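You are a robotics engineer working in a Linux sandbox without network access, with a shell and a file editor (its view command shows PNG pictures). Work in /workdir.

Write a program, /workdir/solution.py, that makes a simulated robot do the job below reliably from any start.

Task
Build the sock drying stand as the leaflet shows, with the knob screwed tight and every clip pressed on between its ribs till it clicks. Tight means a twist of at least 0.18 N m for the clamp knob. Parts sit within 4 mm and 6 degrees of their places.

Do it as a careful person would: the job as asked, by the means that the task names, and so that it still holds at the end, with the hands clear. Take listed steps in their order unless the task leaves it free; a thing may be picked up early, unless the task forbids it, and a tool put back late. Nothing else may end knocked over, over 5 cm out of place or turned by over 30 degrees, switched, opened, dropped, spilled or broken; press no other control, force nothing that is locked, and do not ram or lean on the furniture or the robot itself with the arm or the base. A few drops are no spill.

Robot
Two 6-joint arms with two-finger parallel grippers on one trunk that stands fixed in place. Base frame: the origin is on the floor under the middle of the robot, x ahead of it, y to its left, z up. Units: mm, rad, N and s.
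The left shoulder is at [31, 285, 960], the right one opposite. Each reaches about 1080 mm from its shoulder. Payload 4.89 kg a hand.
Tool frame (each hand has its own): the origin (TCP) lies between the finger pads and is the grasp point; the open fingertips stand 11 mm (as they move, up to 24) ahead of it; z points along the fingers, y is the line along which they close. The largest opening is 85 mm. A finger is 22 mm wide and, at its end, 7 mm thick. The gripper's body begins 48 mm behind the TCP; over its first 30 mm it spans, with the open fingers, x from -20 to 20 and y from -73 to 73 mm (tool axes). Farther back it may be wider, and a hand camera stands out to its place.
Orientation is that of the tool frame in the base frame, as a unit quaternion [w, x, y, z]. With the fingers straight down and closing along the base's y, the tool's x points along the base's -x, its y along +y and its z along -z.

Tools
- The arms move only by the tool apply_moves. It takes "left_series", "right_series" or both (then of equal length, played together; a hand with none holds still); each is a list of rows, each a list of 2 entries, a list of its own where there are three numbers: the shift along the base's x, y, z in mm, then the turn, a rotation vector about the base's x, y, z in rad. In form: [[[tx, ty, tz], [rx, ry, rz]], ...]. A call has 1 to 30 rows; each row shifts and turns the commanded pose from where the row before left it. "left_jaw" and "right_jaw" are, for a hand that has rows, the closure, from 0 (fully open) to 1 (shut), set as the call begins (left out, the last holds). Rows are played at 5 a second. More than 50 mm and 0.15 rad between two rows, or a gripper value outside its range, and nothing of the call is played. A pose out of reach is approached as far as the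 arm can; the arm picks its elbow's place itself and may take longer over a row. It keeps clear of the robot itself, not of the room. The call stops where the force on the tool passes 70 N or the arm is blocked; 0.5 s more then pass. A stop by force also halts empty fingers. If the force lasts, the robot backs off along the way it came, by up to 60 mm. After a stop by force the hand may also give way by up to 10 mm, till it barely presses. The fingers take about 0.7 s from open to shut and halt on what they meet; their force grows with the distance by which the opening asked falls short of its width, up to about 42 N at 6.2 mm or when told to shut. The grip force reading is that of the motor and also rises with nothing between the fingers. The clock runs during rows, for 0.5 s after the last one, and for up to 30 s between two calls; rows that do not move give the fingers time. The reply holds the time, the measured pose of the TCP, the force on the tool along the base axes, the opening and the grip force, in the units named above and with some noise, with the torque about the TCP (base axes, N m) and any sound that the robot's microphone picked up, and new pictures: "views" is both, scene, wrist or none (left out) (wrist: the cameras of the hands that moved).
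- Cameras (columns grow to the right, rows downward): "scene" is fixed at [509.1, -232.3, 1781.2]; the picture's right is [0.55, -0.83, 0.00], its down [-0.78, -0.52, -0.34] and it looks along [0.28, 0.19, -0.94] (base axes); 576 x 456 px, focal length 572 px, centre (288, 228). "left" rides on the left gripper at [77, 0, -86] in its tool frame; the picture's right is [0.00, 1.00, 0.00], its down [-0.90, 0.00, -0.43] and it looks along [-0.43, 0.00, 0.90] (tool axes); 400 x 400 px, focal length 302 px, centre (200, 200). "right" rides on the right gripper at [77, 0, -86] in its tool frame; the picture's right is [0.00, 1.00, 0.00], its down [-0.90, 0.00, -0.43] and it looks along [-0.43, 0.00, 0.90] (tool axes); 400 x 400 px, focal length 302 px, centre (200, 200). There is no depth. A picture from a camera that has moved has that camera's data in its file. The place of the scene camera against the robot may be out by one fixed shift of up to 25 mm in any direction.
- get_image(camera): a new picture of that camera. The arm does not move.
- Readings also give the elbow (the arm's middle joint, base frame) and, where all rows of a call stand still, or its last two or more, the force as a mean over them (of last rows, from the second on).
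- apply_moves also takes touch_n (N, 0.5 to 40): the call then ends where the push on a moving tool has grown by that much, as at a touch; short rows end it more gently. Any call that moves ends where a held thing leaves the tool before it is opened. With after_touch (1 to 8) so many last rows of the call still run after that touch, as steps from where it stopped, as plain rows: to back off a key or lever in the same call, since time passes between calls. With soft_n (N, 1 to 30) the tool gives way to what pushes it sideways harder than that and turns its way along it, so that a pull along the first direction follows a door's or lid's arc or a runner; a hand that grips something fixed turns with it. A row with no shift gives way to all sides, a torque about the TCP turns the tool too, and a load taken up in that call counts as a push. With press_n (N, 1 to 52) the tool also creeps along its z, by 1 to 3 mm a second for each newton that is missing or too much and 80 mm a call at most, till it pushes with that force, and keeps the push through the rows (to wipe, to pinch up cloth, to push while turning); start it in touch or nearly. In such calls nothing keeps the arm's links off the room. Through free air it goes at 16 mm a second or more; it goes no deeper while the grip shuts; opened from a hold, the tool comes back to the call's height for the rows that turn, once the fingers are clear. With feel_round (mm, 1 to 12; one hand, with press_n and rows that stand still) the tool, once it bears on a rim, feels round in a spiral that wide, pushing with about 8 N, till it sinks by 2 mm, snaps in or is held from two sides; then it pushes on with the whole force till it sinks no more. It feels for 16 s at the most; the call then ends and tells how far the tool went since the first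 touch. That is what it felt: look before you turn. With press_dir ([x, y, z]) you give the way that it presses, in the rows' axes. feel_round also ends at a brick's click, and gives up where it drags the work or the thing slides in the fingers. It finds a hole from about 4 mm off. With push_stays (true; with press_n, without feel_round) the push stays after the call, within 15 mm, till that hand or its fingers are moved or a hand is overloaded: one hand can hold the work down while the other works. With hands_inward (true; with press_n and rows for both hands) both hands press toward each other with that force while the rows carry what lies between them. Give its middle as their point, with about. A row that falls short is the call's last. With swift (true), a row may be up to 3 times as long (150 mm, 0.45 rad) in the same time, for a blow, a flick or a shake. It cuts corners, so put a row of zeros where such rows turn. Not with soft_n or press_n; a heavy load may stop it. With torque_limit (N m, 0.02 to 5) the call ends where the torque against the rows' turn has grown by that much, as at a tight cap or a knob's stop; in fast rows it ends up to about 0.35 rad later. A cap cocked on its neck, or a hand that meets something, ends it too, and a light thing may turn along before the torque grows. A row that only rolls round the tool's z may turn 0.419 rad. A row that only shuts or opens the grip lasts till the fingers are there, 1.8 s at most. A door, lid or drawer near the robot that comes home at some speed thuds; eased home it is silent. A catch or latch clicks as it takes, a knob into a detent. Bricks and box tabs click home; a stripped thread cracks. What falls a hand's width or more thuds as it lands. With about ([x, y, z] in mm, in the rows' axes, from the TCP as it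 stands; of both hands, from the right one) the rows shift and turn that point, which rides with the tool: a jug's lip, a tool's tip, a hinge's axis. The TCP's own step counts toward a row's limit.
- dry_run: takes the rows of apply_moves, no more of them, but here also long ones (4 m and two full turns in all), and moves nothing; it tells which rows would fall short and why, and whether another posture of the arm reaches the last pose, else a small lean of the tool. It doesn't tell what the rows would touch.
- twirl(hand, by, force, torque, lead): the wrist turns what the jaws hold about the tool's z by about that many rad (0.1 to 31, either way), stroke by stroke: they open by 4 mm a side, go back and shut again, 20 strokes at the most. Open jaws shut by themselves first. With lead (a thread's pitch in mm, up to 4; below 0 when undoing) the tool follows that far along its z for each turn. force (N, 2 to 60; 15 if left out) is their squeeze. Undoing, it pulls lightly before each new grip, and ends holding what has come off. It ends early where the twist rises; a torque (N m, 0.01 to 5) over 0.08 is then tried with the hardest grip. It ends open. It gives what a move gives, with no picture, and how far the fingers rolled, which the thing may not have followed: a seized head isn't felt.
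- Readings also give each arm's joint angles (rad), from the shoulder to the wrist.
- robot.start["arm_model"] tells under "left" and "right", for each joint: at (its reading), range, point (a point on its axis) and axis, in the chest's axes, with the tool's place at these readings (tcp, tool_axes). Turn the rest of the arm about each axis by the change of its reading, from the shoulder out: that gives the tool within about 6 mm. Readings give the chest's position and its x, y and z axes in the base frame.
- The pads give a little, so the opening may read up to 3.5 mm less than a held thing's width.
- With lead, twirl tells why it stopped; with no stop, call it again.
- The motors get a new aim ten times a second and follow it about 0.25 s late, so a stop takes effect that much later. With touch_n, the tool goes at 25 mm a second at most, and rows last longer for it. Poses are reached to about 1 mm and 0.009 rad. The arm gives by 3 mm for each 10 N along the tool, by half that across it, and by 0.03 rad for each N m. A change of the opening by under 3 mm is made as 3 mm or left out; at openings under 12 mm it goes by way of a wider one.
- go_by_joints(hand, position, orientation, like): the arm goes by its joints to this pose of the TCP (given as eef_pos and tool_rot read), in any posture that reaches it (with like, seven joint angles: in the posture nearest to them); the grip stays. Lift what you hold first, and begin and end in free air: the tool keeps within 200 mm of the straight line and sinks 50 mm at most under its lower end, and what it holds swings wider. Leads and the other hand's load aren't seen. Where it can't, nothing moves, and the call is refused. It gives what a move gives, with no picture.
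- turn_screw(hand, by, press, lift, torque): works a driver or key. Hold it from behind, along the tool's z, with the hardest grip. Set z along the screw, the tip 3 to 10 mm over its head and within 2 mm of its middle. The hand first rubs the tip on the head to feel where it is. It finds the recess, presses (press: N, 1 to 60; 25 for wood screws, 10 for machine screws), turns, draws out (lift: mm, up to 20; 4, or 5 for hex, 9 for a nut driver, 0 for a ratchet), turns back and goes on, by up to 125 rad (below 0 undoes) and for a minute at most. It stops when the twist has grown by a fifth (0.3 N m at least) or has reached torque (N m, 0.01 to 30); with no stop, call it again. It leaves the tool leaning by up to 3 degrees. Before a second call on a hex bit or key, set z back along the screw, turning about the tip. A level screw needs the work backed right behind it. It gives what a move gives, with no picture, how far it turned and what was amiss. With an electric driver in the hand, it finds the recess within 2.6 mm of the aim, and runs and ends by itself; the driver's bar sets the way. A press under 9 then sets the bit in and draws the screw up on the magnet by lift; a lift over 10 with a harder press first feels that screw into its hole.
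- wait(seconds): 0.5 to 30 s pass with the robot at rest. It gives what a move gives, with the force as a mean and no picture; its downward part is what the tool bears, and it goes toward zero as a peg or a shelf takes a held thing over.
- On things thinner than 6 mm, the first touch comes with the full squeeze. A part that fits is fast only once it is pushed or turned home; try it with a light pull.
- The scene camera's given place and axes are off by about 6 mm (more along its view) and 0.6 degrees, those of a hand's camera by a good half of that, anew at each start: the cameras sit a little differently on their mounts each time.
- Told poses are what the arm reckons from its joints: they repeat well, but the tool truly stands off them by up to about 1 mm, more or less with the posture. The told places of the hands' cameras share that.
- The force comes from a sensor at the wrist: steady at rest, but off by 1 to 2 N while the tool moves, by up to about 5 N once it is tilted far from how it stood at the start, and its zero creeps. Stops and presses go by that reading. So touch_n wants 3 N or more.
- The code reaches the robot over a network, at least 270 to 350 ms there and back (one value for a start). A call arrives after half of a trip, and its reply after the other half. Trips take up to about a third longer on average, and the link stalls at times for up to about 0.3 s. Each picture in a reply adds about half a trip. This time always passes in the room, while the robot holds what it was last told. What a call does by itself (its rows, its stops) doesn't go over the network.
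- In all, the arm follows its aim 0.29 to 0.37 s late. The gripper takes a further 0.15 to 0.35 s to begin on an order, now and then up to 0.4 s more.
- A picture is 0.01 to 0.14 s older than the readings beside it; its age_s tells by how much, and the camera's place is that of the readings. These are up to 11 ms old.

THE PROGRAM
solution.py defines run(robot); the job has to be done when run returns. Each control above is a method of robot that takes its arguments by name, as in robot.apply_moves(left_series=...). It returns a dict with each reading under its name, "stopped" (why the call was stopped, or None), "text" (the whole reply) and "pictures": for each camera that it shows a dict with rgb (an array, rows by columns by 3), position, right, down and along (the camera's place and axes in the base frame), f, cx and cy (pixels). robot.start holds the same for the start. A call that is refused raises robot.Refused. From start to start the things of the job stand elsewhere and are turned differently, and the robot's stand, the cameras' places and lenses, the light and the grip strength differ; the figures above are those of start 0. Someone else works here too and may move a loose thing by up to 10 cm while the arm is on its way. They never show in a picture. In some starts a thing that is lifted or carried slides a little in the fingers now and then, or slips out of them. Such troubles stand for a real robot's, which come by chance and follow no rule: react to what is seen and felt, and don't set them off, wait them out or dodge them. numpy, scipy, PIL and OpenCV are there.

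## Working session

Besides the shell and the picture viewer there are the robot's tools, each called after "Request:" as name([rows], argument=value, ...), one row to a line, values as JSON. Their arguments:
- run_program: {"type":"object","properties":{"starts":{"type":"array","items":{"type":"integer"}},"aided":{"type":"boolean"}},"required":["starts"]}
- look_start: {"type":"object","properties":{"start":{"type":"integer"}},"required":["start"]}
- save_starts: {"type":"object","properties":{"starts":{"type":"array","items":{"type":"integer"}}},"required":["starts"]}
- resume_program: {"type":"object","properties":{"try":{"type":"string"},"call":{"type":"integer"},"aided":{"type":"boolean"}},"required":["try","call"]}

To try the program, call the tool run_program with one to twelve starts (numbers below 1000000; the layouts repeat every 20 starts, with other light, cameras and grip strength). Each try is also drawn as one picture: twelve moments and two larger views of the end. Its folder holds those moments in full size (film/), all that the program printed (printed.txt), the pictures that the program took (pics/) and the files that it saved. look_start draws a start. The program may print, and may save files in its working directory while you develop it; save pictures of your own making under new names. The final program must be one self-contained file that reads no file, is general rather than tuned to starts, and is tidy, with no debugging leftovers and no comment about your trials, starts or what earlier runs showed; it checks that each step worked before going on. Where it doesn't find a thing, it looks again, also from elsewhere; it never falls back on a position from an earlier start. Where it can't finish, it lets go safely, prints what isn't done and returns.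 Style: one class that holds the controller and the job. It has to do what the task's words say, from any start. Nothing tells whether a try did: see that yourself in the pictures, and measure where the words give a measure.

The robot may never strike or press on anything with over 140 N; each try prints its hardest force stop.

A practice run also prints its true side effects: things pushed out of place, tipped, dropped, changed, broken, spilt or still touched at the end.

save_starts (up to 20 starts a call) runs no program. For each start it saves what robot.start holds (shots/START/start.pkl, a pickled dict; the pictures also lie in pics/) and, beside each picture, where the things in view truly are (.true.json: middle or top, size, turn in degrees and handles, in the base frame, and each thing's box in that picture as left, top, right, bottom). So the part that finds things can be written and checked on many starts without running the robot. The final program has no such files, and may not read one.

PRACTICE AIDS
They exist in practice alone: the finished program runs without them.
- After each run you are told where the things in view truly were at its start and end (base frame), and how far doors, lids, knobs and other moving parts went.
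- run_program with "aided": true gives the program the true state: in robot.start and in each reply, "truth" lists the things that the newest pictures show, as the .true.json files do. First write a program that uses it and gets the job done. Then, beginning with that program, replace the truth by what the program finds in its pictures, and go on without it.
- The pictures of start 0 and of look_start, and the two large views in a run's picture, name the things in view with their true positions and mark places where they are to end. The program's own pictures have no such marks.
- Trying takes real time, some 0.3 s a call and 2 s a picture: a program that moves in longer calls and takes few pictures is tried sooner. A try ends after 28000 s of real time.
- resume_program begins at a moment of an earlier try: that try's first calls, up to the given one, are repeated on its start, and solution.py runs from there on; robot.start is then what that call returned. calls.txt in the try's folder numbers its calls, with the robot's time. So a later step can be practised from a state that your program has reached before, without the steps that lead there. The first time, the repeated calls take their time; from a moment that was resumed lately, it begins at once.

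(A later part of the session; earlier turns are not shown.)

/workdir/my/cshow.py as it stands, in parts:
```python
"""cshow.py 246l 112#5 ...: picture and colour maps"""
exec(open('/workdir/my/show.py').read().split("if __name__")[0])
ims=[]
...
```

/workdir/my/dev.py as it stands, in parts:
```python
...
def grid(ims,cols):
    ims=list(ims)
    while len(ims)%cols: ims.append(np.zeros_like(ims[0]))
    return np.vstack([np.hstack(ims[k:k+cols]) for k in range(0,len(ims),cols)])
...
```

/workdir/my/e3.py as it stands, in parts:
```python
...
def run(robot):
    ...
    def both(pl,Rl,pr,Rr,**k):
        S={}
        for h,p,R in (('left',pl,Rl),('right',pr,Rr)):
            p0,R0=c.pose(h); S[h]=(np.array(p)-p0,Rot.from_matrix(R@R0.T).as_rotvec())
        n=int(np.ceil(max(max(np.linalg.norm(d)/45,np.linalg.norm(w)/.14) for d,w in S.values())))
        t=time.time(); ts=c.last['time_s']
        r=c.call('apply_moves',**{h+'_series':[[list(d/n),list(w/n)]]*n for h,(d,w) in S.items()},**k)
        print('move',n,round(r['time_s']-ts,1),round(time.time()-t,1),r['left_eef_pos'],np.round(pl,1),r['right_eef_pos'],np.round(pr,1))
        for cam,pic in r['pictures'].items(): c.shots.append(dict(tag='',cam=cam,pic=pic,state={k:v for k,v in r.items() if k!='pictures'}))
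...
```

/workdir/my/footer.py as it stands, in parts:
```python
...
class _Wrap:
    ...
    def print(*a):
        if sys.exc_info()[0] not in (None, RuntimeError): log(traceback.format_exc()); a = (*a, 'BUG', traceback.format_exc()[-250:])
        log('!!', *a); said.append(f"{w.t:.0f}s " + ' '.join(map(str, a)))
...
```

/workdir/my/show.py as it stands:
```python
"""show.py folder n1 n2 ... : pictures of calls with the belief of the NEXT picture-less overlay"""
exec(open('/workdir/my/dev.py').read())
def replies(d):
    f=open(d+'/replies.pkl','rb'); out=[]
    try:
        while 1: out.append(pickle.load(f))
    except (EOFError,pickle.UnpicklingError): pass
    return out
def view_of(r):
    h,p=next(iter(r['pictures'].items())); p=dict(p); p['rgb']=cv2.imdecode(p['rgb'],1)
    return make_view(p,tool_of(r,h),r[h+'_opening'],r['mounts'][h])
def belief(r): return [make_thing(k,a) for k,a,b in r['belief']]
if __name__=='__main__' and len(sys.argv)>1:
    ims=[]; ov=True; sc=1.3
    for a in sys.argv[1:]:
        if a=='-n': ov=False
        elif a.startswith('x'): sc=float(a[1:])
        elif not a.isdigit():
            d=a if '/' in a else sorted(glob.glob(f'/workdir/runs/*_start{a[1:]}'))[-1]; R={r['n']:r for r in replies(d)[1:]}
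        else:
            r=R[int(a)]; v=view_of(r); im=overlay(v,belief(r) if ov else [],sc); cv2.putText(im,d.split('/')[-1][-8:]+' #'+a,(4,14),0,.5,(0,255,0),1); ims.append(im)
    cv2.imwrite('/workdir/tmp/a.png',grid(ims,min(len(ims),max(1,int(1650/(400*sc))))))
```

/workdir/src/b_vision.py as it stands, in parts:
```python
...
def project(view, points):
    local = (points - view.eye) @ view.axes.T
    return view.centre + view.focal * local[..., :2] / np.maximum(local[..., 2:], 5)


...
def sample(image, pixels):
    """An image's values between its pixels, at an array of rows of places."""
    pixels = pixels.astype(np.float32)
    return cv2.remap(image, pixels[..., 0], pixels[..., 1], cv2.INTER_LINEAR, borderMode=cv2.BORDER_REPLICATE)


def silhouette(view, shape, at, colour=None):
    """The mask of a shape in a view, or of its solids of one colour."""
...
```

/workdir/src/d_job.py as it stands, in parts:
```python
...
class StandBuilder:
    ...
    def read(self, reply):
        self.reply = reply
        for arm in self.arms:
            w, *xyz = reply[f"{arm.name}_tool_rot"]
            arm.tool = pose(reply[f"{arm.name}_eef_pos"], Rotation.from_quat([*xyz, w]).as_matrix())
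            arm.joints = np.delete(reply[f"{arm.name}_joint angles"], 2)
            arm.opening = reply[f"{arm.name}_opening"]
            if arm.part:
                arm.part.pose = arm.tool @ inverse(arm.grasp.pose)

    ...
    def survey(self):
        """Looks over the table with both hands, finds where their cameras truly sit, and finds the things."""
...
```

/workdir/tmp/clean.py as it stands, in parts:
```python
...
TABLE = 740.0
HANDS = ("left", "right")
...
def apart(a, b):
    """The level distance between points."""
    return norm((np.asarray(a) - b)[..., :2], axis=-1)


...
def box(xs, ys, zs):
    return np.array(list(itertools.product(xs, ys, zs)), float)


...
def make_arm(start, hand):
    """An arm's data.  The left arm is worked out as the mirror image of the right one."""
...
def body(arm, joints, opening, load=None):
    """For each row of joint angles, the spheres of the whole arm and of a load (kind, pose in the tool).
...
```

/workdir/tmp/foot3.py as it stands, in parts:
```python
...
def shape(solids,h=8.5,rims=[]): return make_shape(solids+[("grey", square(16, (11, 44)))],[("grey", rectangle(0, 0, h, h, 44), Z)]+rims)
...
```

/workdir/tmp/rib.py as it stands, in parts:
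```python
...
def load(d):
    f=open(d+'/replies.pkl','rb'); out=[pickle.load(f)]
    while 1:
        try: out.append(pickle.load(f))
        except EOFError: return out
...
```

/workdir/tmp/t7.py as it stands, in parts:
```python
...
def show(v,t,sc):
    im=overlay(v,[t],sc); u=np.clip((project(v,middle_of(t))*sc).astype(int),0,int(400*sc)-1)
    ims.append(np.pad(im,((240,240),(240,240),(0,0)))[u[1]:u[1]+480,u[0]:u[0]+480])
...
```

View /workdir/tmp/a.png

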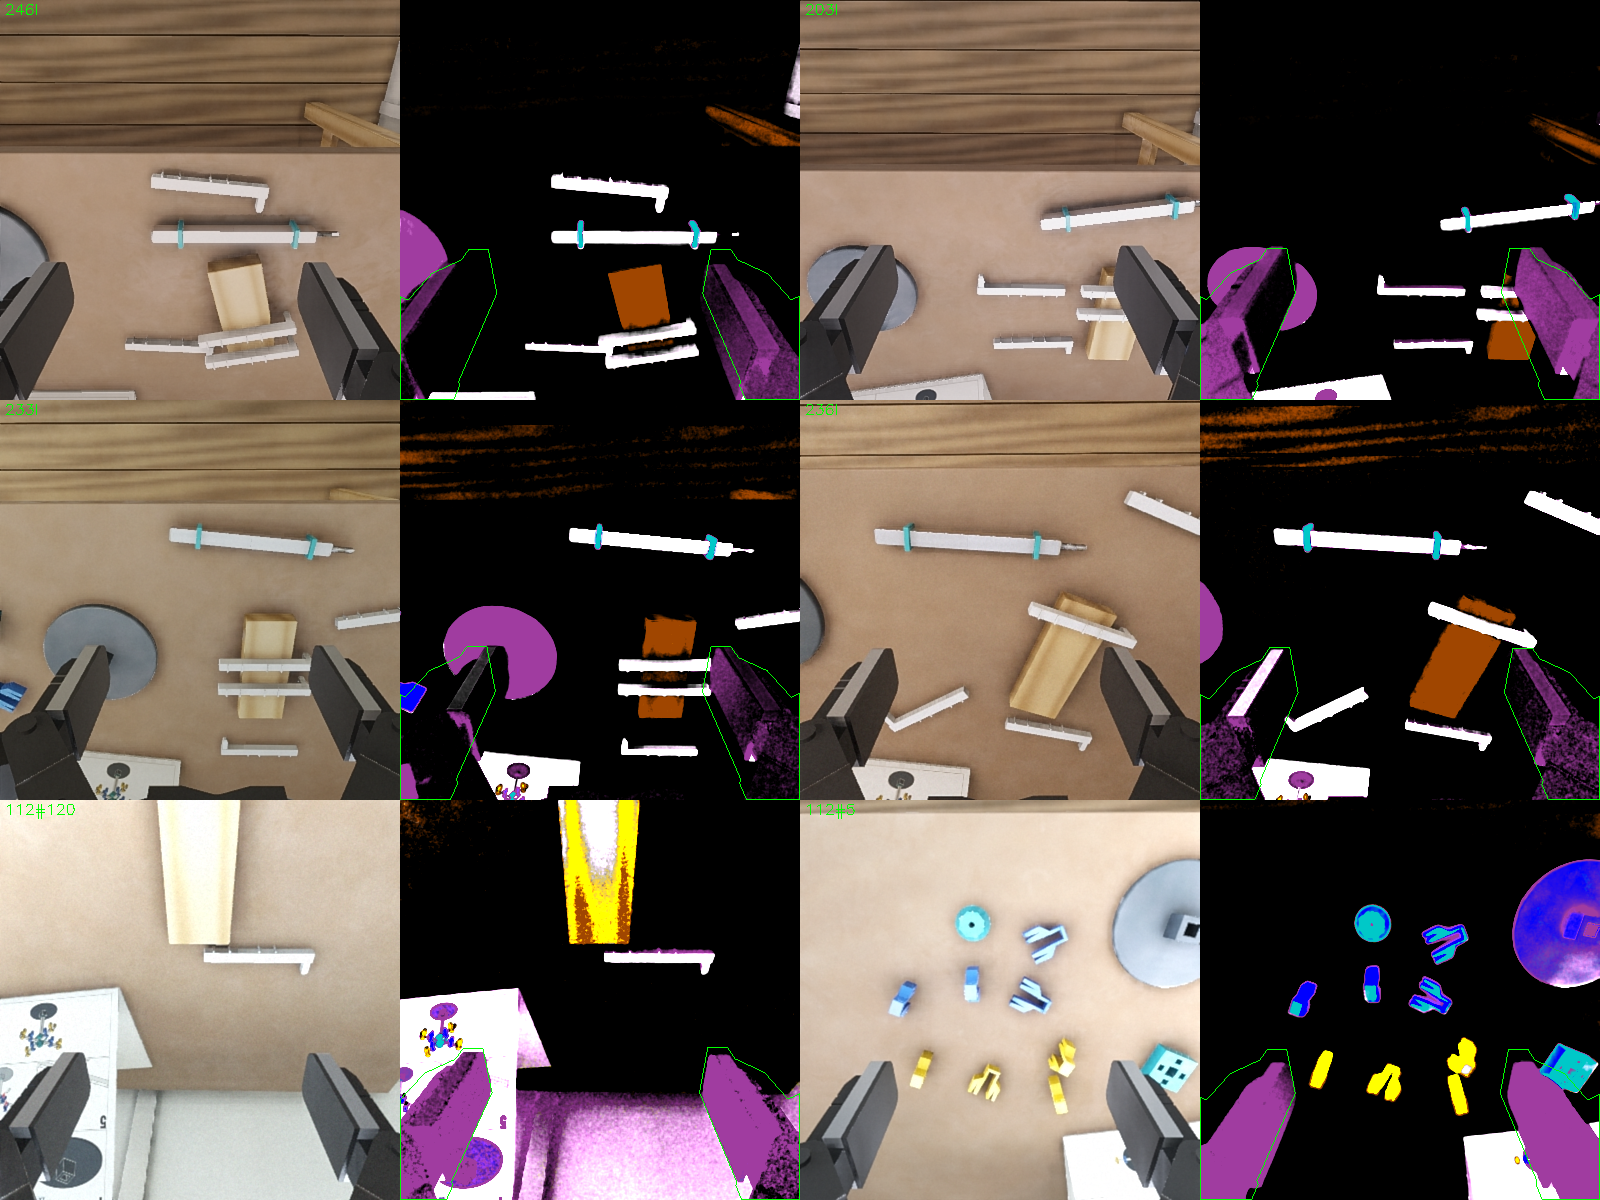

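```bash
cd /workdir && python my/show.py s112 97 98 99 101 113 114 -n; python - <<'E'
exec(open('/workdir/my/show.py').read().split("if __name__")[0])
for d in sorted(glob.glob('runs/0[01][09]_start*')):
    R=replies(d); 
    if len(R)<10: continue
    arms=[make_arm(R[0],h) for h in HANDS]; out=[]
    for a in arms:
        J=np.array([np.delete(r[a.name+'_joint angles'],2) for r in R[1:]]); S=body(a,J,85); e=(S[...,1]*-a.mirror[1]+S[...,3]); i,j=np.unravel_index(e.argmax(),e.shape)
        out.append(f"{a.name[0]} {e.max():.0f} at#{i+1} {S[i,j,:3].round().astype(int).tolist()}")
    print(d[5:],*out)
E
```

```text
009_start100 l 694 at#5 [650, 642, 1326] r 917 at#315 [616, -865, 1024]
009_start101 l 693 at#4 [651, 641, 1327] r 635 at#6 [663, -583, 1327]
009_start104 l 749 at#279 [537, 697, 1262] r 814 at#18 [678, -762, 1014]
009_start108 l 777 at#65 [569, 725, 1052] r 649 at#19 [648, -597, 1070]
009_start110 l 777 at#78 [508, 725, 1053] r 788 at#405 [746, -736, 1032]
009_start111 l 748 at#252 [537, 696, 1262] r 865 at#276 [563, -813, 1010]
009_start113 l 694 at#3 [650, 642, 1327] r 635 at#6 [663, -583, 1328]
009_start115 l 694 at#3 [651, 642, 1327] r 637 at#6 [663, -585, 1327]
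009_start116 l 694 at#3 [649, 642, 1328] r 852 at#215 [581, -800, 1016]
009_start117 l 782 at#67 [468, 730, 1070] r 672 at#262 [553, -620, 1262]
009_start118 l 749 at#244 [538, 697, 1262] r 672 at#248 [554, -620, 1263]
009_start119 l 694 at#7 [651, 642, 1326] r 636 at#6 [662, -584, 1328]
010_start102 l 698 at#26 [477, 646, 1043] r 839 at#253 [665, -787, 1015]
010_start103 l 764 at#17 [512, 712, 1041] r 792 at#230 [457, -740, 968]
010_start105 l 695 at#18 [563, 643, 1046] r 888 at#193 [749, -836, 1035]
010_start106 l 745 at#17 [548, 693, 1049] r 863 at#179 [668, -811, 1018]
010_start107 l 711 at#17 [537, 659, 1054] r 679 at#187 [805, -627, 1008]
010_start109 l 749 at#272 [538, 697, 1263] r 756 at#225 [755, -704, 1031]
010_start110 l 777 at#369 [657, 725, 1008] r 815 at#329 [655, -763, 1013]
010_start112 l 952 at#96 [551, 900, 1202] r 838 at#17 [684, -786, 1071]
010_start114 l 790 at#25 [612, 738, 1063] r 857 at#266 [664, -805, 1051]
010_start117 l 857 at#269 [574, 805, 1021] r 767 at#306 [712, -715, 1007]
010_start118 l 745 at#24 [616, 693, 1064] r 786 at#206 [476, -734, 957]
010_start119 l 733 at#17 [440, 681, 1032] r 653 at#195 [614, -601, 1075]
```

View /workdir/tmp/a.png

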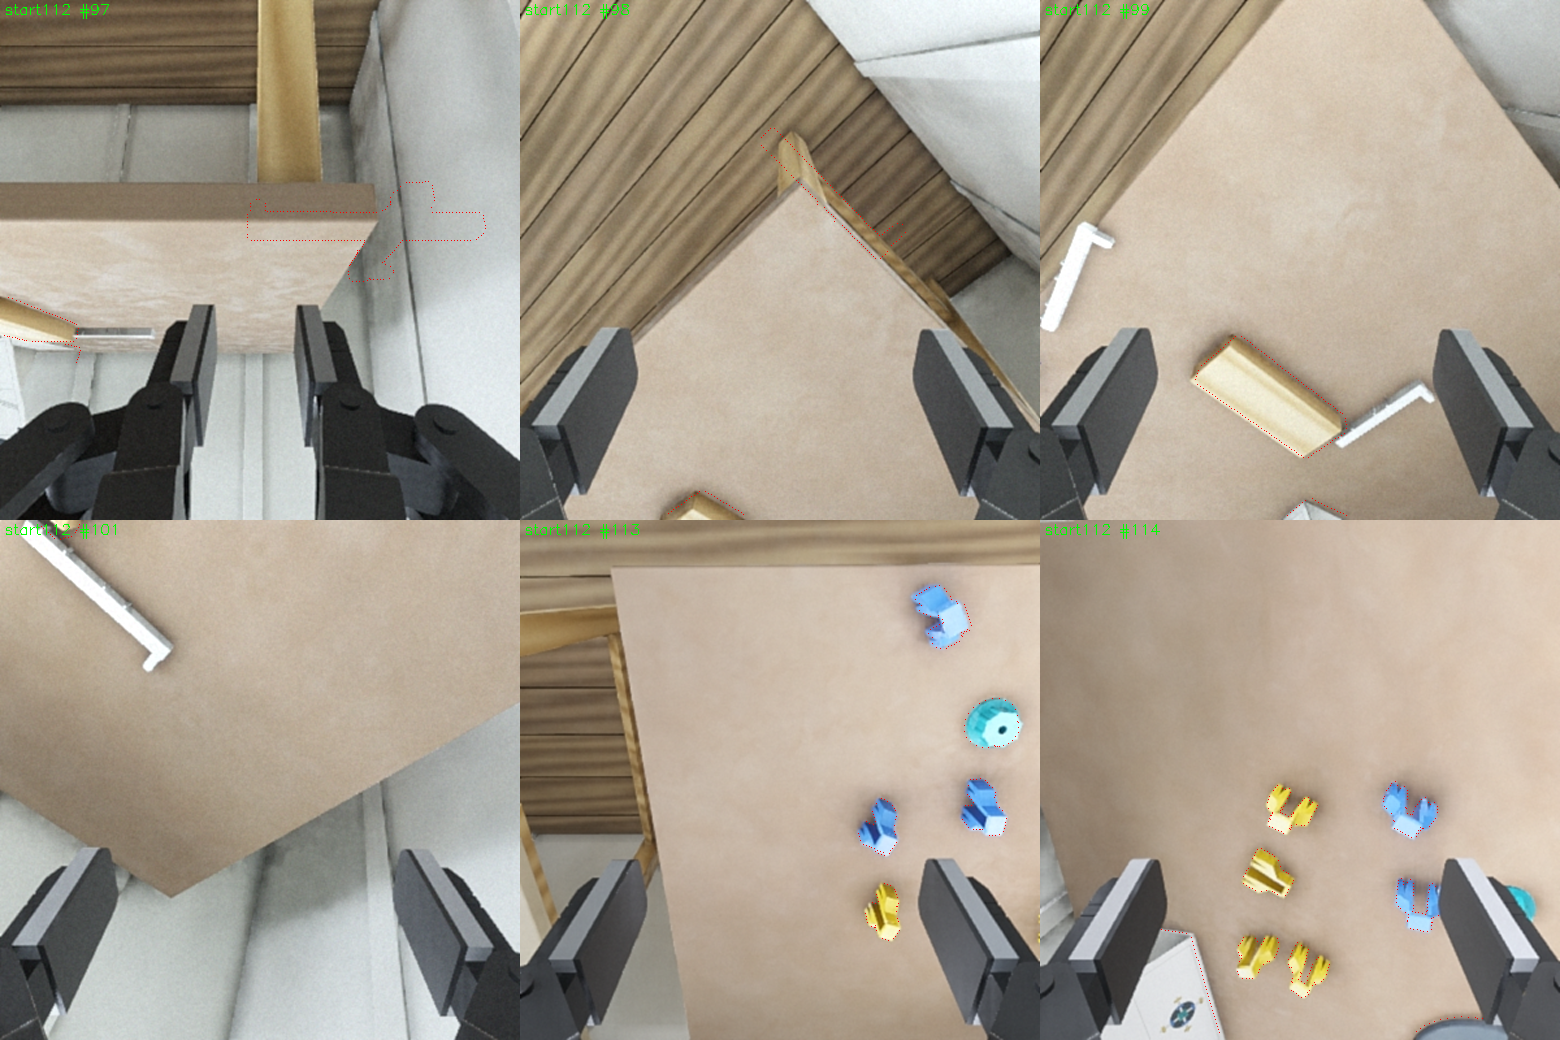

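```bash
cd /workdir && cat > my/survey.py <<'E'
"""surveys(): the six survey views of every saved run"""
exec(open('/workdir/my/show.py').read().split("if __name__")[0])
import os, json
def surveys():
    if not os.path.exists('/workdir/tmp/surveys.pkl') or 'fresh' in sys.argv:
        out={}
        for d in sorted(glob.glob('/workdir/runs/0*_start*')):
            if not os.path.exists(d+'/replies.pkl'): continue
            R=[r for r in replies(d)[1:] if r.get('pictures')][:7]
            if len(R)==7 and 'mounts' in R[6] and abs(R[0]['left_eef_pos'][0]-768)<5 and abs(R[5]['right_eef_pos'][1]+450)<5:
                out[d.split('/')[-1]]=[{**{k:v for k,v in r.items() if k.endswith(('_pos','_rot','opening','pictures'))},'mounts':R[6]['mounts']} for r in R[:6]]
        pickle.dump(out,open('/workdir/tmp/surveys.pkl','wb'))
    return pickle.load(open('/workdir/tmp/surveys.pkl','rb'))
def truth(lay):
    T=json.load(open(f'/workdir/shots/{lay}/pics/000_scene.true.json')); return T['things'] if isinstance(T,dict) else T
E
cat > tmp/dbg.py <<'E'
exec(open('/workdir/my/survey.py').read())
S=surveys(); print(len(S),list(S)); ims={}
P=box(np.arange(1330,500,-4),np.arange(950,-900,-4),(TABLE,)).reshape(208,-1,3)
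for d,R in S.items():
    lay=int(d.split('start')[1])%20
    im=np.zeros(P.shape,np.uint8); best=np.full(P.shape[:2],1e9)
    for r in R:
        v=view_of(r); px=project(v,P); ok=(np.abs(px-v.centre).max(2)<199)&(sample(silhouette(v,v.gripper.shape,v.gripper.pose),px)==0)
        dist=apart(P,v.eye); m=ok&(dist<best); im[m]=sample(v.rgb,px)[m][:,::-1]; best[m]=dist[m]
    for x in (600,): im[(1330-x)//4,::6]=(0,0,255)
    for y in (-600,0,600): im[::6,(950-y)//4]=(0,0,255)
    cv2.putText(im,str(lay),(4,14),0,.5,(0,255,0),1); ims[lay]=im
cv2.imwrite('tmp/a.png',grid([ims[k] for k in sorted(ims)],3))
E
python tmp/dbg.py fresh | cut -c1-900
```

```text
24 ['009_start100', '009_start101', '009_start104', '009_start108', '009_start110', '009_start111', '009_start113', '009_start115', '009_start116', '009_start117', '009_start118', '009_start119', '010_start102', '010_start103', '010_start105', '010_start106', '010_start107', '010_start109', '010_start110', '010_start112', '010_start114', '010_start117', '010_start118', '010_start119']
```

View /workdir/tmp/a.png

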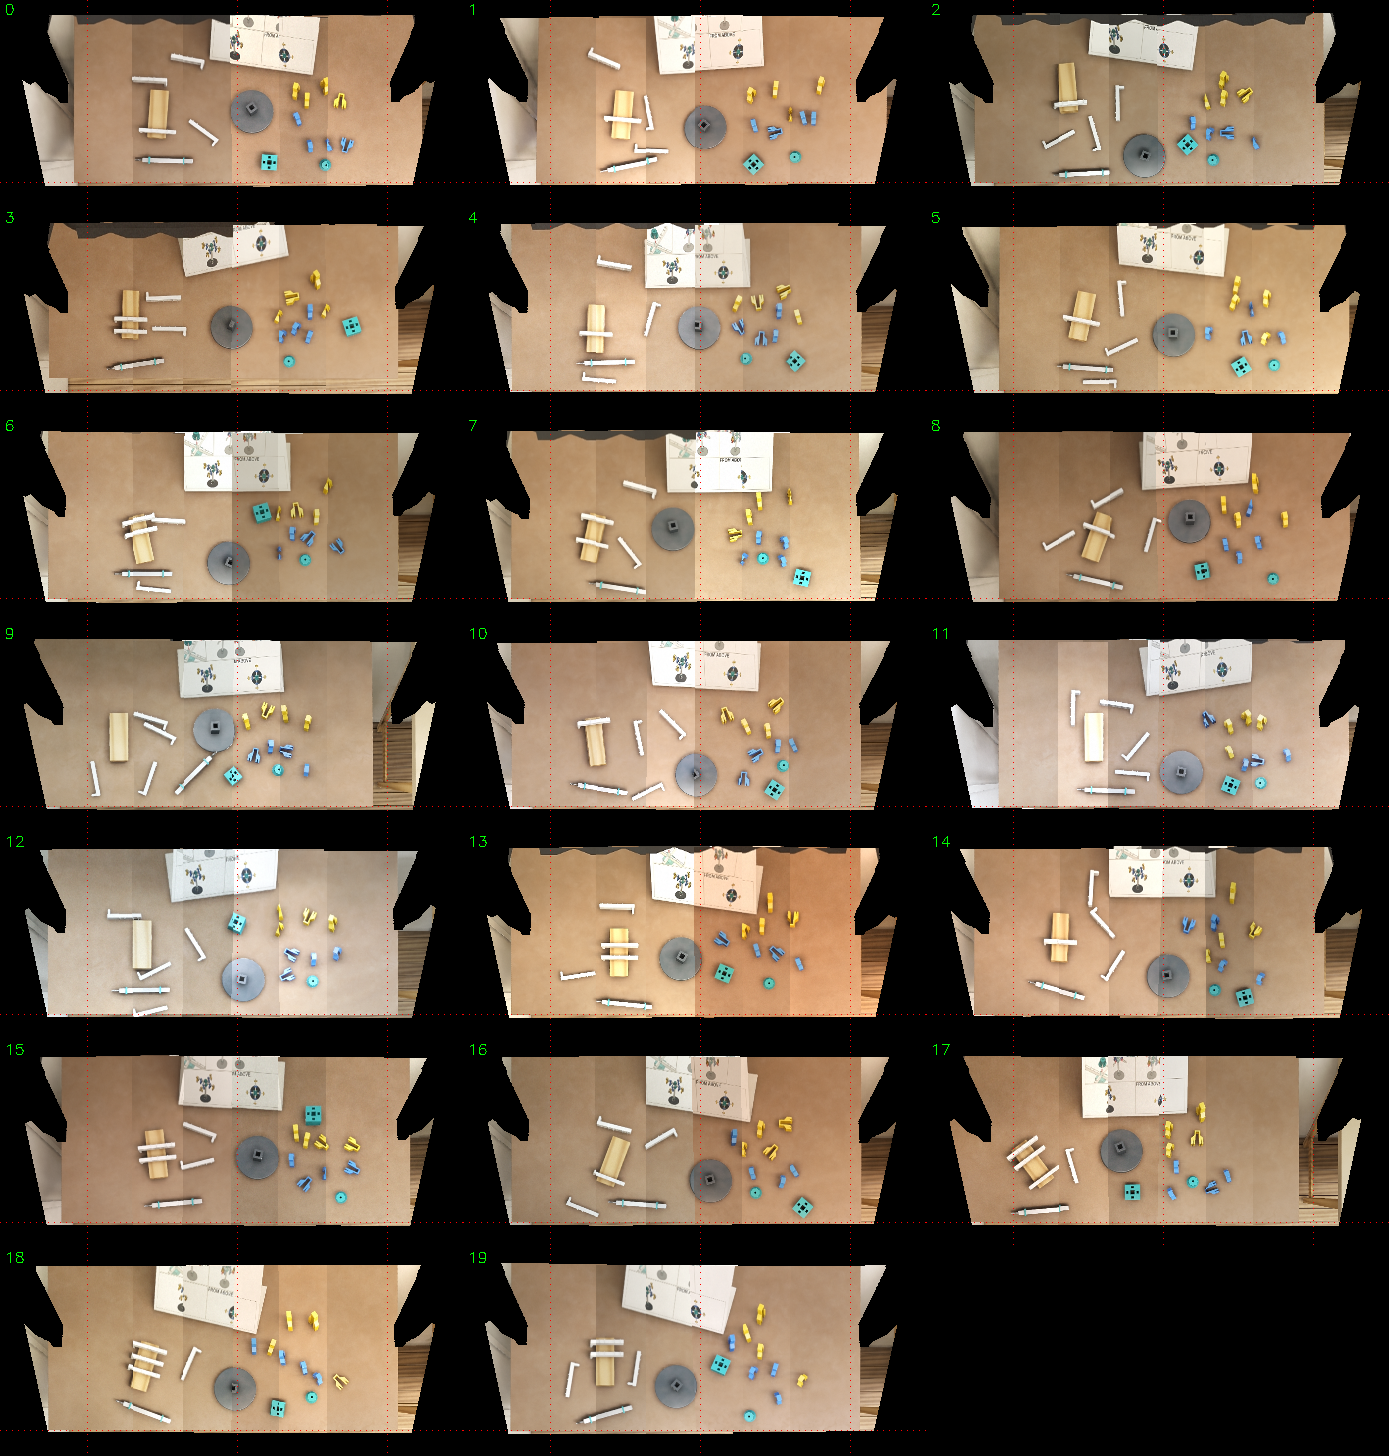

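```bash
cd /workdir && wc -l src/*.py && cat src/a_geom.py
```

```text
   206 src/a_geom.py
   437 src/b_vision.py
   330 src/c_plan.py
   898 src/d_job.py
  1871 total
"""Builds the sock drying stand of the leaflet.

Foot, pole, hub, four arms, knob, blue clips on the inner slots, yellow clips on the outer ones.
Every thing is a model of convex solids that is fitted to the hand cameras' pictures.  A planner
chooses hands and grasps, with a set-down or a handover where one grasp will not do.
Lengths are in mm, angles in rad, and poses are 4 x 4 matrices in the base frame.
"""
import functools
import itertools
from types import SimpleNamespace as Record

import cv2
import numpy as np
from scipy.spatial import ConvexHull
from scipy.spatial.distance import cdist
from scipy.spatial.transform import Rotation

cv2.setNumThreads(1)

# ---------------------------------------------------------------------------- geometry

X, Y, Z = np.eye(3)
QUARTER = np.pi / 2
DEGREE = np.pi / 180
TABLE = 740.0
HANDS = ("left", "right")
norm, inverse = np.linalg.norm, np.linalg.inv


def turn(vector):
    return cv2.Rodrigues(np.array(vector, float))[0]


def turn_between(start, end):
    """The rotation vector, in base axes, that turns one pose into another."""
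    return Rotation.from_matrix(end[:3, :3] @ start[:3, :3].T).as_rotvec()


def pose(place=(0, 0, 0), rotation=(0, 0, 0)):
    """A pose from a place and a rotation vector or matrix."""
    result = np.eye(4)
    result[:3, :3] = rotation if np.ndim(rotation) == 2 else turn(rotation)
    result[:3, 3] = place
    return result


def shifted(start, shift):
    return pose(start[:3, 3] + shift, start[:3, :3])


def placed(at, points):
    return np.asarray(points, float) @ at[:3, :3].T + at[:3, 3]


def unit(vector):
    return vector / norm(vector, axis=-1, keepdims=True)


def heading_of(at):
    return np.arctan2(at[1, 0] - at[0, 1], at[0, 0] + at[1, 1])


def apart(a, b):
    """The level distance between points."""
    return norm((np.asarray(a) - b)[..., :2], axis=-1)


def tool_axes(pointing, closing):
    return np.column_stack([np.cross(closing, pointing), closing, pointing])


def box(xs, ys, zs):
    return np.array(list(itertools.product(xs, ys, zs)), float)


def square(half, zs):
    return box((-half, half), (-half, half), zs)


def drum(radius, zs, sides):
    angles = np.arange(sides) * 2 * np.pi / sides
    return np.array([(radius * np.cos(a), radius * np.sin(a), z) for z in zs for a in angles])


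def slab(half, outline):
    """A solid of an outline in (y, z) that reaches equally far to both sides along x."""
    return np.array([(x, y, z) for x in (-half, half) for y, z in outline], float)


def rectangle(x, y, half_x, half_y, z):
    return np.array([(x + a * half_x, y + b * half_y, z)
                     for a, b in ((1, 1), (-1, 1), (-1, -1), (1, -1))], float)


def make_shape(solids, rims=()):
    """A union of convex solids (colour, corners), with the rims (colour, loop, facing) of holes.

    Each edge keeps the two planes that meet in it and a point on its near side.  A rim's
    second plane faces no camera, so that it counts as an outline whenever its face is seen.
    """
    planes, edges = [], []
    for colour, corners in solids:
        faces = ConvexHull(corners).equations
        faces = faces[np.unique(faces.round(3) + 0.0, axis=0, return_index=True)[1]]
        planes.append(faces)
        touches = np.abs(corners @ faces[:, :3].T + faces[:, 3]) < 1e-2
        for i, j in zip(*np.nonzero(np.triu(touches.astype(int) @ touches.T > 1, 1))):
            first, second = faces[touches[i] & touches[j]][:2]
            edges.append((corners[i], corners[j], first, second, corners.mean(0), colour, False))
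    for colour, loop, facing in rims:
        for a, b in zip(loop, np.roll(loop, -1, 0)):
            edges.append((a, b, np.append(facing, -facing @ a), (0, 0, 0, -1),
                          a + b - loop.mean(0), colour, True))
    most = max(map(len, planes))
    corners = np.vstack([points for _, points in solids])
    middle = (corners.min(0) + corners.max(0)) / 2
    names = ("a", "b", "first", "second", "near", "colour", "rim")
    return Record(
        colours=np.array([colour for colour, _ in solids]), corners=corners,
        splits=np.cumsum([len(points) for _, points in solids])[:-1],
        planes=np.array([np.pad(faces, ((0, most - len(faces)), (0, 0)), "edge") for faces in planes]),
        edges=Record(**dict(zip(names, map(np.array, zip(*edges))))),
        middle=middle, half=corners.max(0) - middle, radius=norm(corners - middle, axis=1).max())


def distance_to(thing, points):
    """A lower bound of each point's distance from a thing, negative within it."""
    shape, local = thing.shape, placed(inverse(thing.pose), points)
    by_faces = (shape.planes[..., :3] @ local.T + shape.planes[..., 3:]).max(1).min(0)
    by_box = norm(np.maximum(np.abs(local - shape.middle) - shape.half, 0), axis=1)
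    return np.where(by_box > 0, np.maximum(by_faces, by_box), by_faces)


def middle_of(thing):
    return placed(thing.pose, thing.shape.middle)


# ---------------------------------------------------------------------------- the things

BATTEN_TOP = 24.0
DISC_TOP = 12.0


def clip_shape(colour):
    leg = ([(6.5, 34), (10.5, 34), (10.5, 48), (6.5, 48)],
           [(8.5, 0), (13.4, 0), (15.8, 23), (15.8, 29.76), (10.5, 34), (6.5, 34), (6.5, 30)],
           [(18.3, 0), (23, 0), (23, 24), (15.8, 29.76), (15.8, 23)])
    return make_shape([(colour, box((-8, 8), (-10.5, 10.5), (48, 53)))]
                      + [(colour, slab(8, [(side * y, z) for y, z in outline]))
                         for outline in leg for side in (1, -1)])


SHAPES = dict(
    foot=make_shape([("grey", np.vstack([drum(85, (0, 8.6), 64), drum(81, (DISC_TOP,), 64)])),
                     ("grey", square(16, (DISC_TOP, 44)))],
                    [("grey", rectangle(0, 0, 8.5, 8.5, 44), Z)]),
    pole=make_shape([("mirror", square(8, (0, 201))), ("steel", drum(4, (201, 231), 8)),
                     ("white", box((-8.1, -7.9), (-8, 8), (0, 201))),
                     ("teal", square(13, (32, 38))), ("teal", square(13, (172, 178)))]),
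    hub=make_shape([("teal", square(29, (0, 24)))],
                   [("teal", rectangle(*hole, z), facing) for z, facing in ((24, Z), (0, -Z))
                    for hole in ((0, 0, 8.5, 8.5), (20, 0, 4.5, 5.5), (-20, 0, 4.5, 5.5),
                                 (0, 20, 5.5, 4.5), (0, -20, 5.5, 4.5))]),
    arm=make_shape([("white", box((-6, 130), (-6, 6), (0, 14))),
                    ("white", np.vstack([box((-4, 4), (-5, 5), (0, -16)), box((-2.5, 2.5), (-3.5, 3.5), (-20,))]))]
                   + [("white", box((x - 1, x + 1), (-6, 6), (14, 17))) for x in (41.7, 62.2, 98, 118.3)]),
    knob=make_shape([("teal", drum(24.2, (0, 4), 24)), ("teal", drum(16.3, (4, 22), 24))]
                    + [("teal", box((-18, 18), (-1.8, 1.8), (4, 22)) @ turn(k * QUARTER / 2 * Z)) for k in range(4)],
                    [("teal", drum(4.25, (z,), 8), facing) for z, facing in ((22, Z), (0, -Z))]),
    blue=clip_shape("blue"),
    yellow=clip_shape("yellow"),
    batten=make_shape([("tan", box((-35, 35), (-90, 90), (0, BATTEN_TOP)))]),
    leaflet=make_shape([("white", np.vstack([box((0, 200), (-210, 210), (0,)), box((100,), (-210, 210), (266,))]))]))


def make_thing(kind, at):
    """A thing; once it is built into the stand, base is the part that bears it."""
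    return Record(kind=kind, shape=SHAPES[kind], pose=at, base=None)


def without(things, *unwanted):
    return [thing for thing in things if not any(thing is other for other in unwanted)]


def lying(kind, rotation):
    """The pose of a part that is so turned and lies on the table, its middle over the origin."""
    shape, at = SHAPES[kind], pose(rotation=rotation)
    x, y, _ = placed(at, shape.middle)
    return shifted(at, (-x, -y, TABLE - placed(at, shape.corners)[:, 2].min()))


def fingertip(opening):
    """How far the fingertips stand ahead of the TCP."""
    return np.sqrt(57.1 ** 2 - (opening / 2 - 4.9) ** 2) - 32.5


@functools.lru_cache(maxsize=None)
def gripper_shape(opening):
    """The fingers as they hide things from the hand's own camera."""
    inner, tip = opening / 2, fingertip(opening)
    outlines = ((11, [(inner, tip), (inner + 7.5, tip), (inner + 7.5, tip - 37.5), (inner, tip - 37.5)]),
                (9, [(inner + 7, tip - 2), (inner + 16, tip - 12), (inner + 18, tip - 37), (inner + 7, tip - 37)]),
                (15, [(inner + 1, tip - 36), (inner + 18, tip - 28), (inner + 33, tip - 50), (inner + 1, tip - 52)]),
                (21, [(inner + 1, tip - 42), (inner + 33, tip - 46), (74, -78), (60, -100), (5, -100), (5, -85)]))
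    return make_shape([("dark", slab(half, [(side * y, z) for y, z in outline]))
                       for half, outline in outlines for side in (1, -1)])
```

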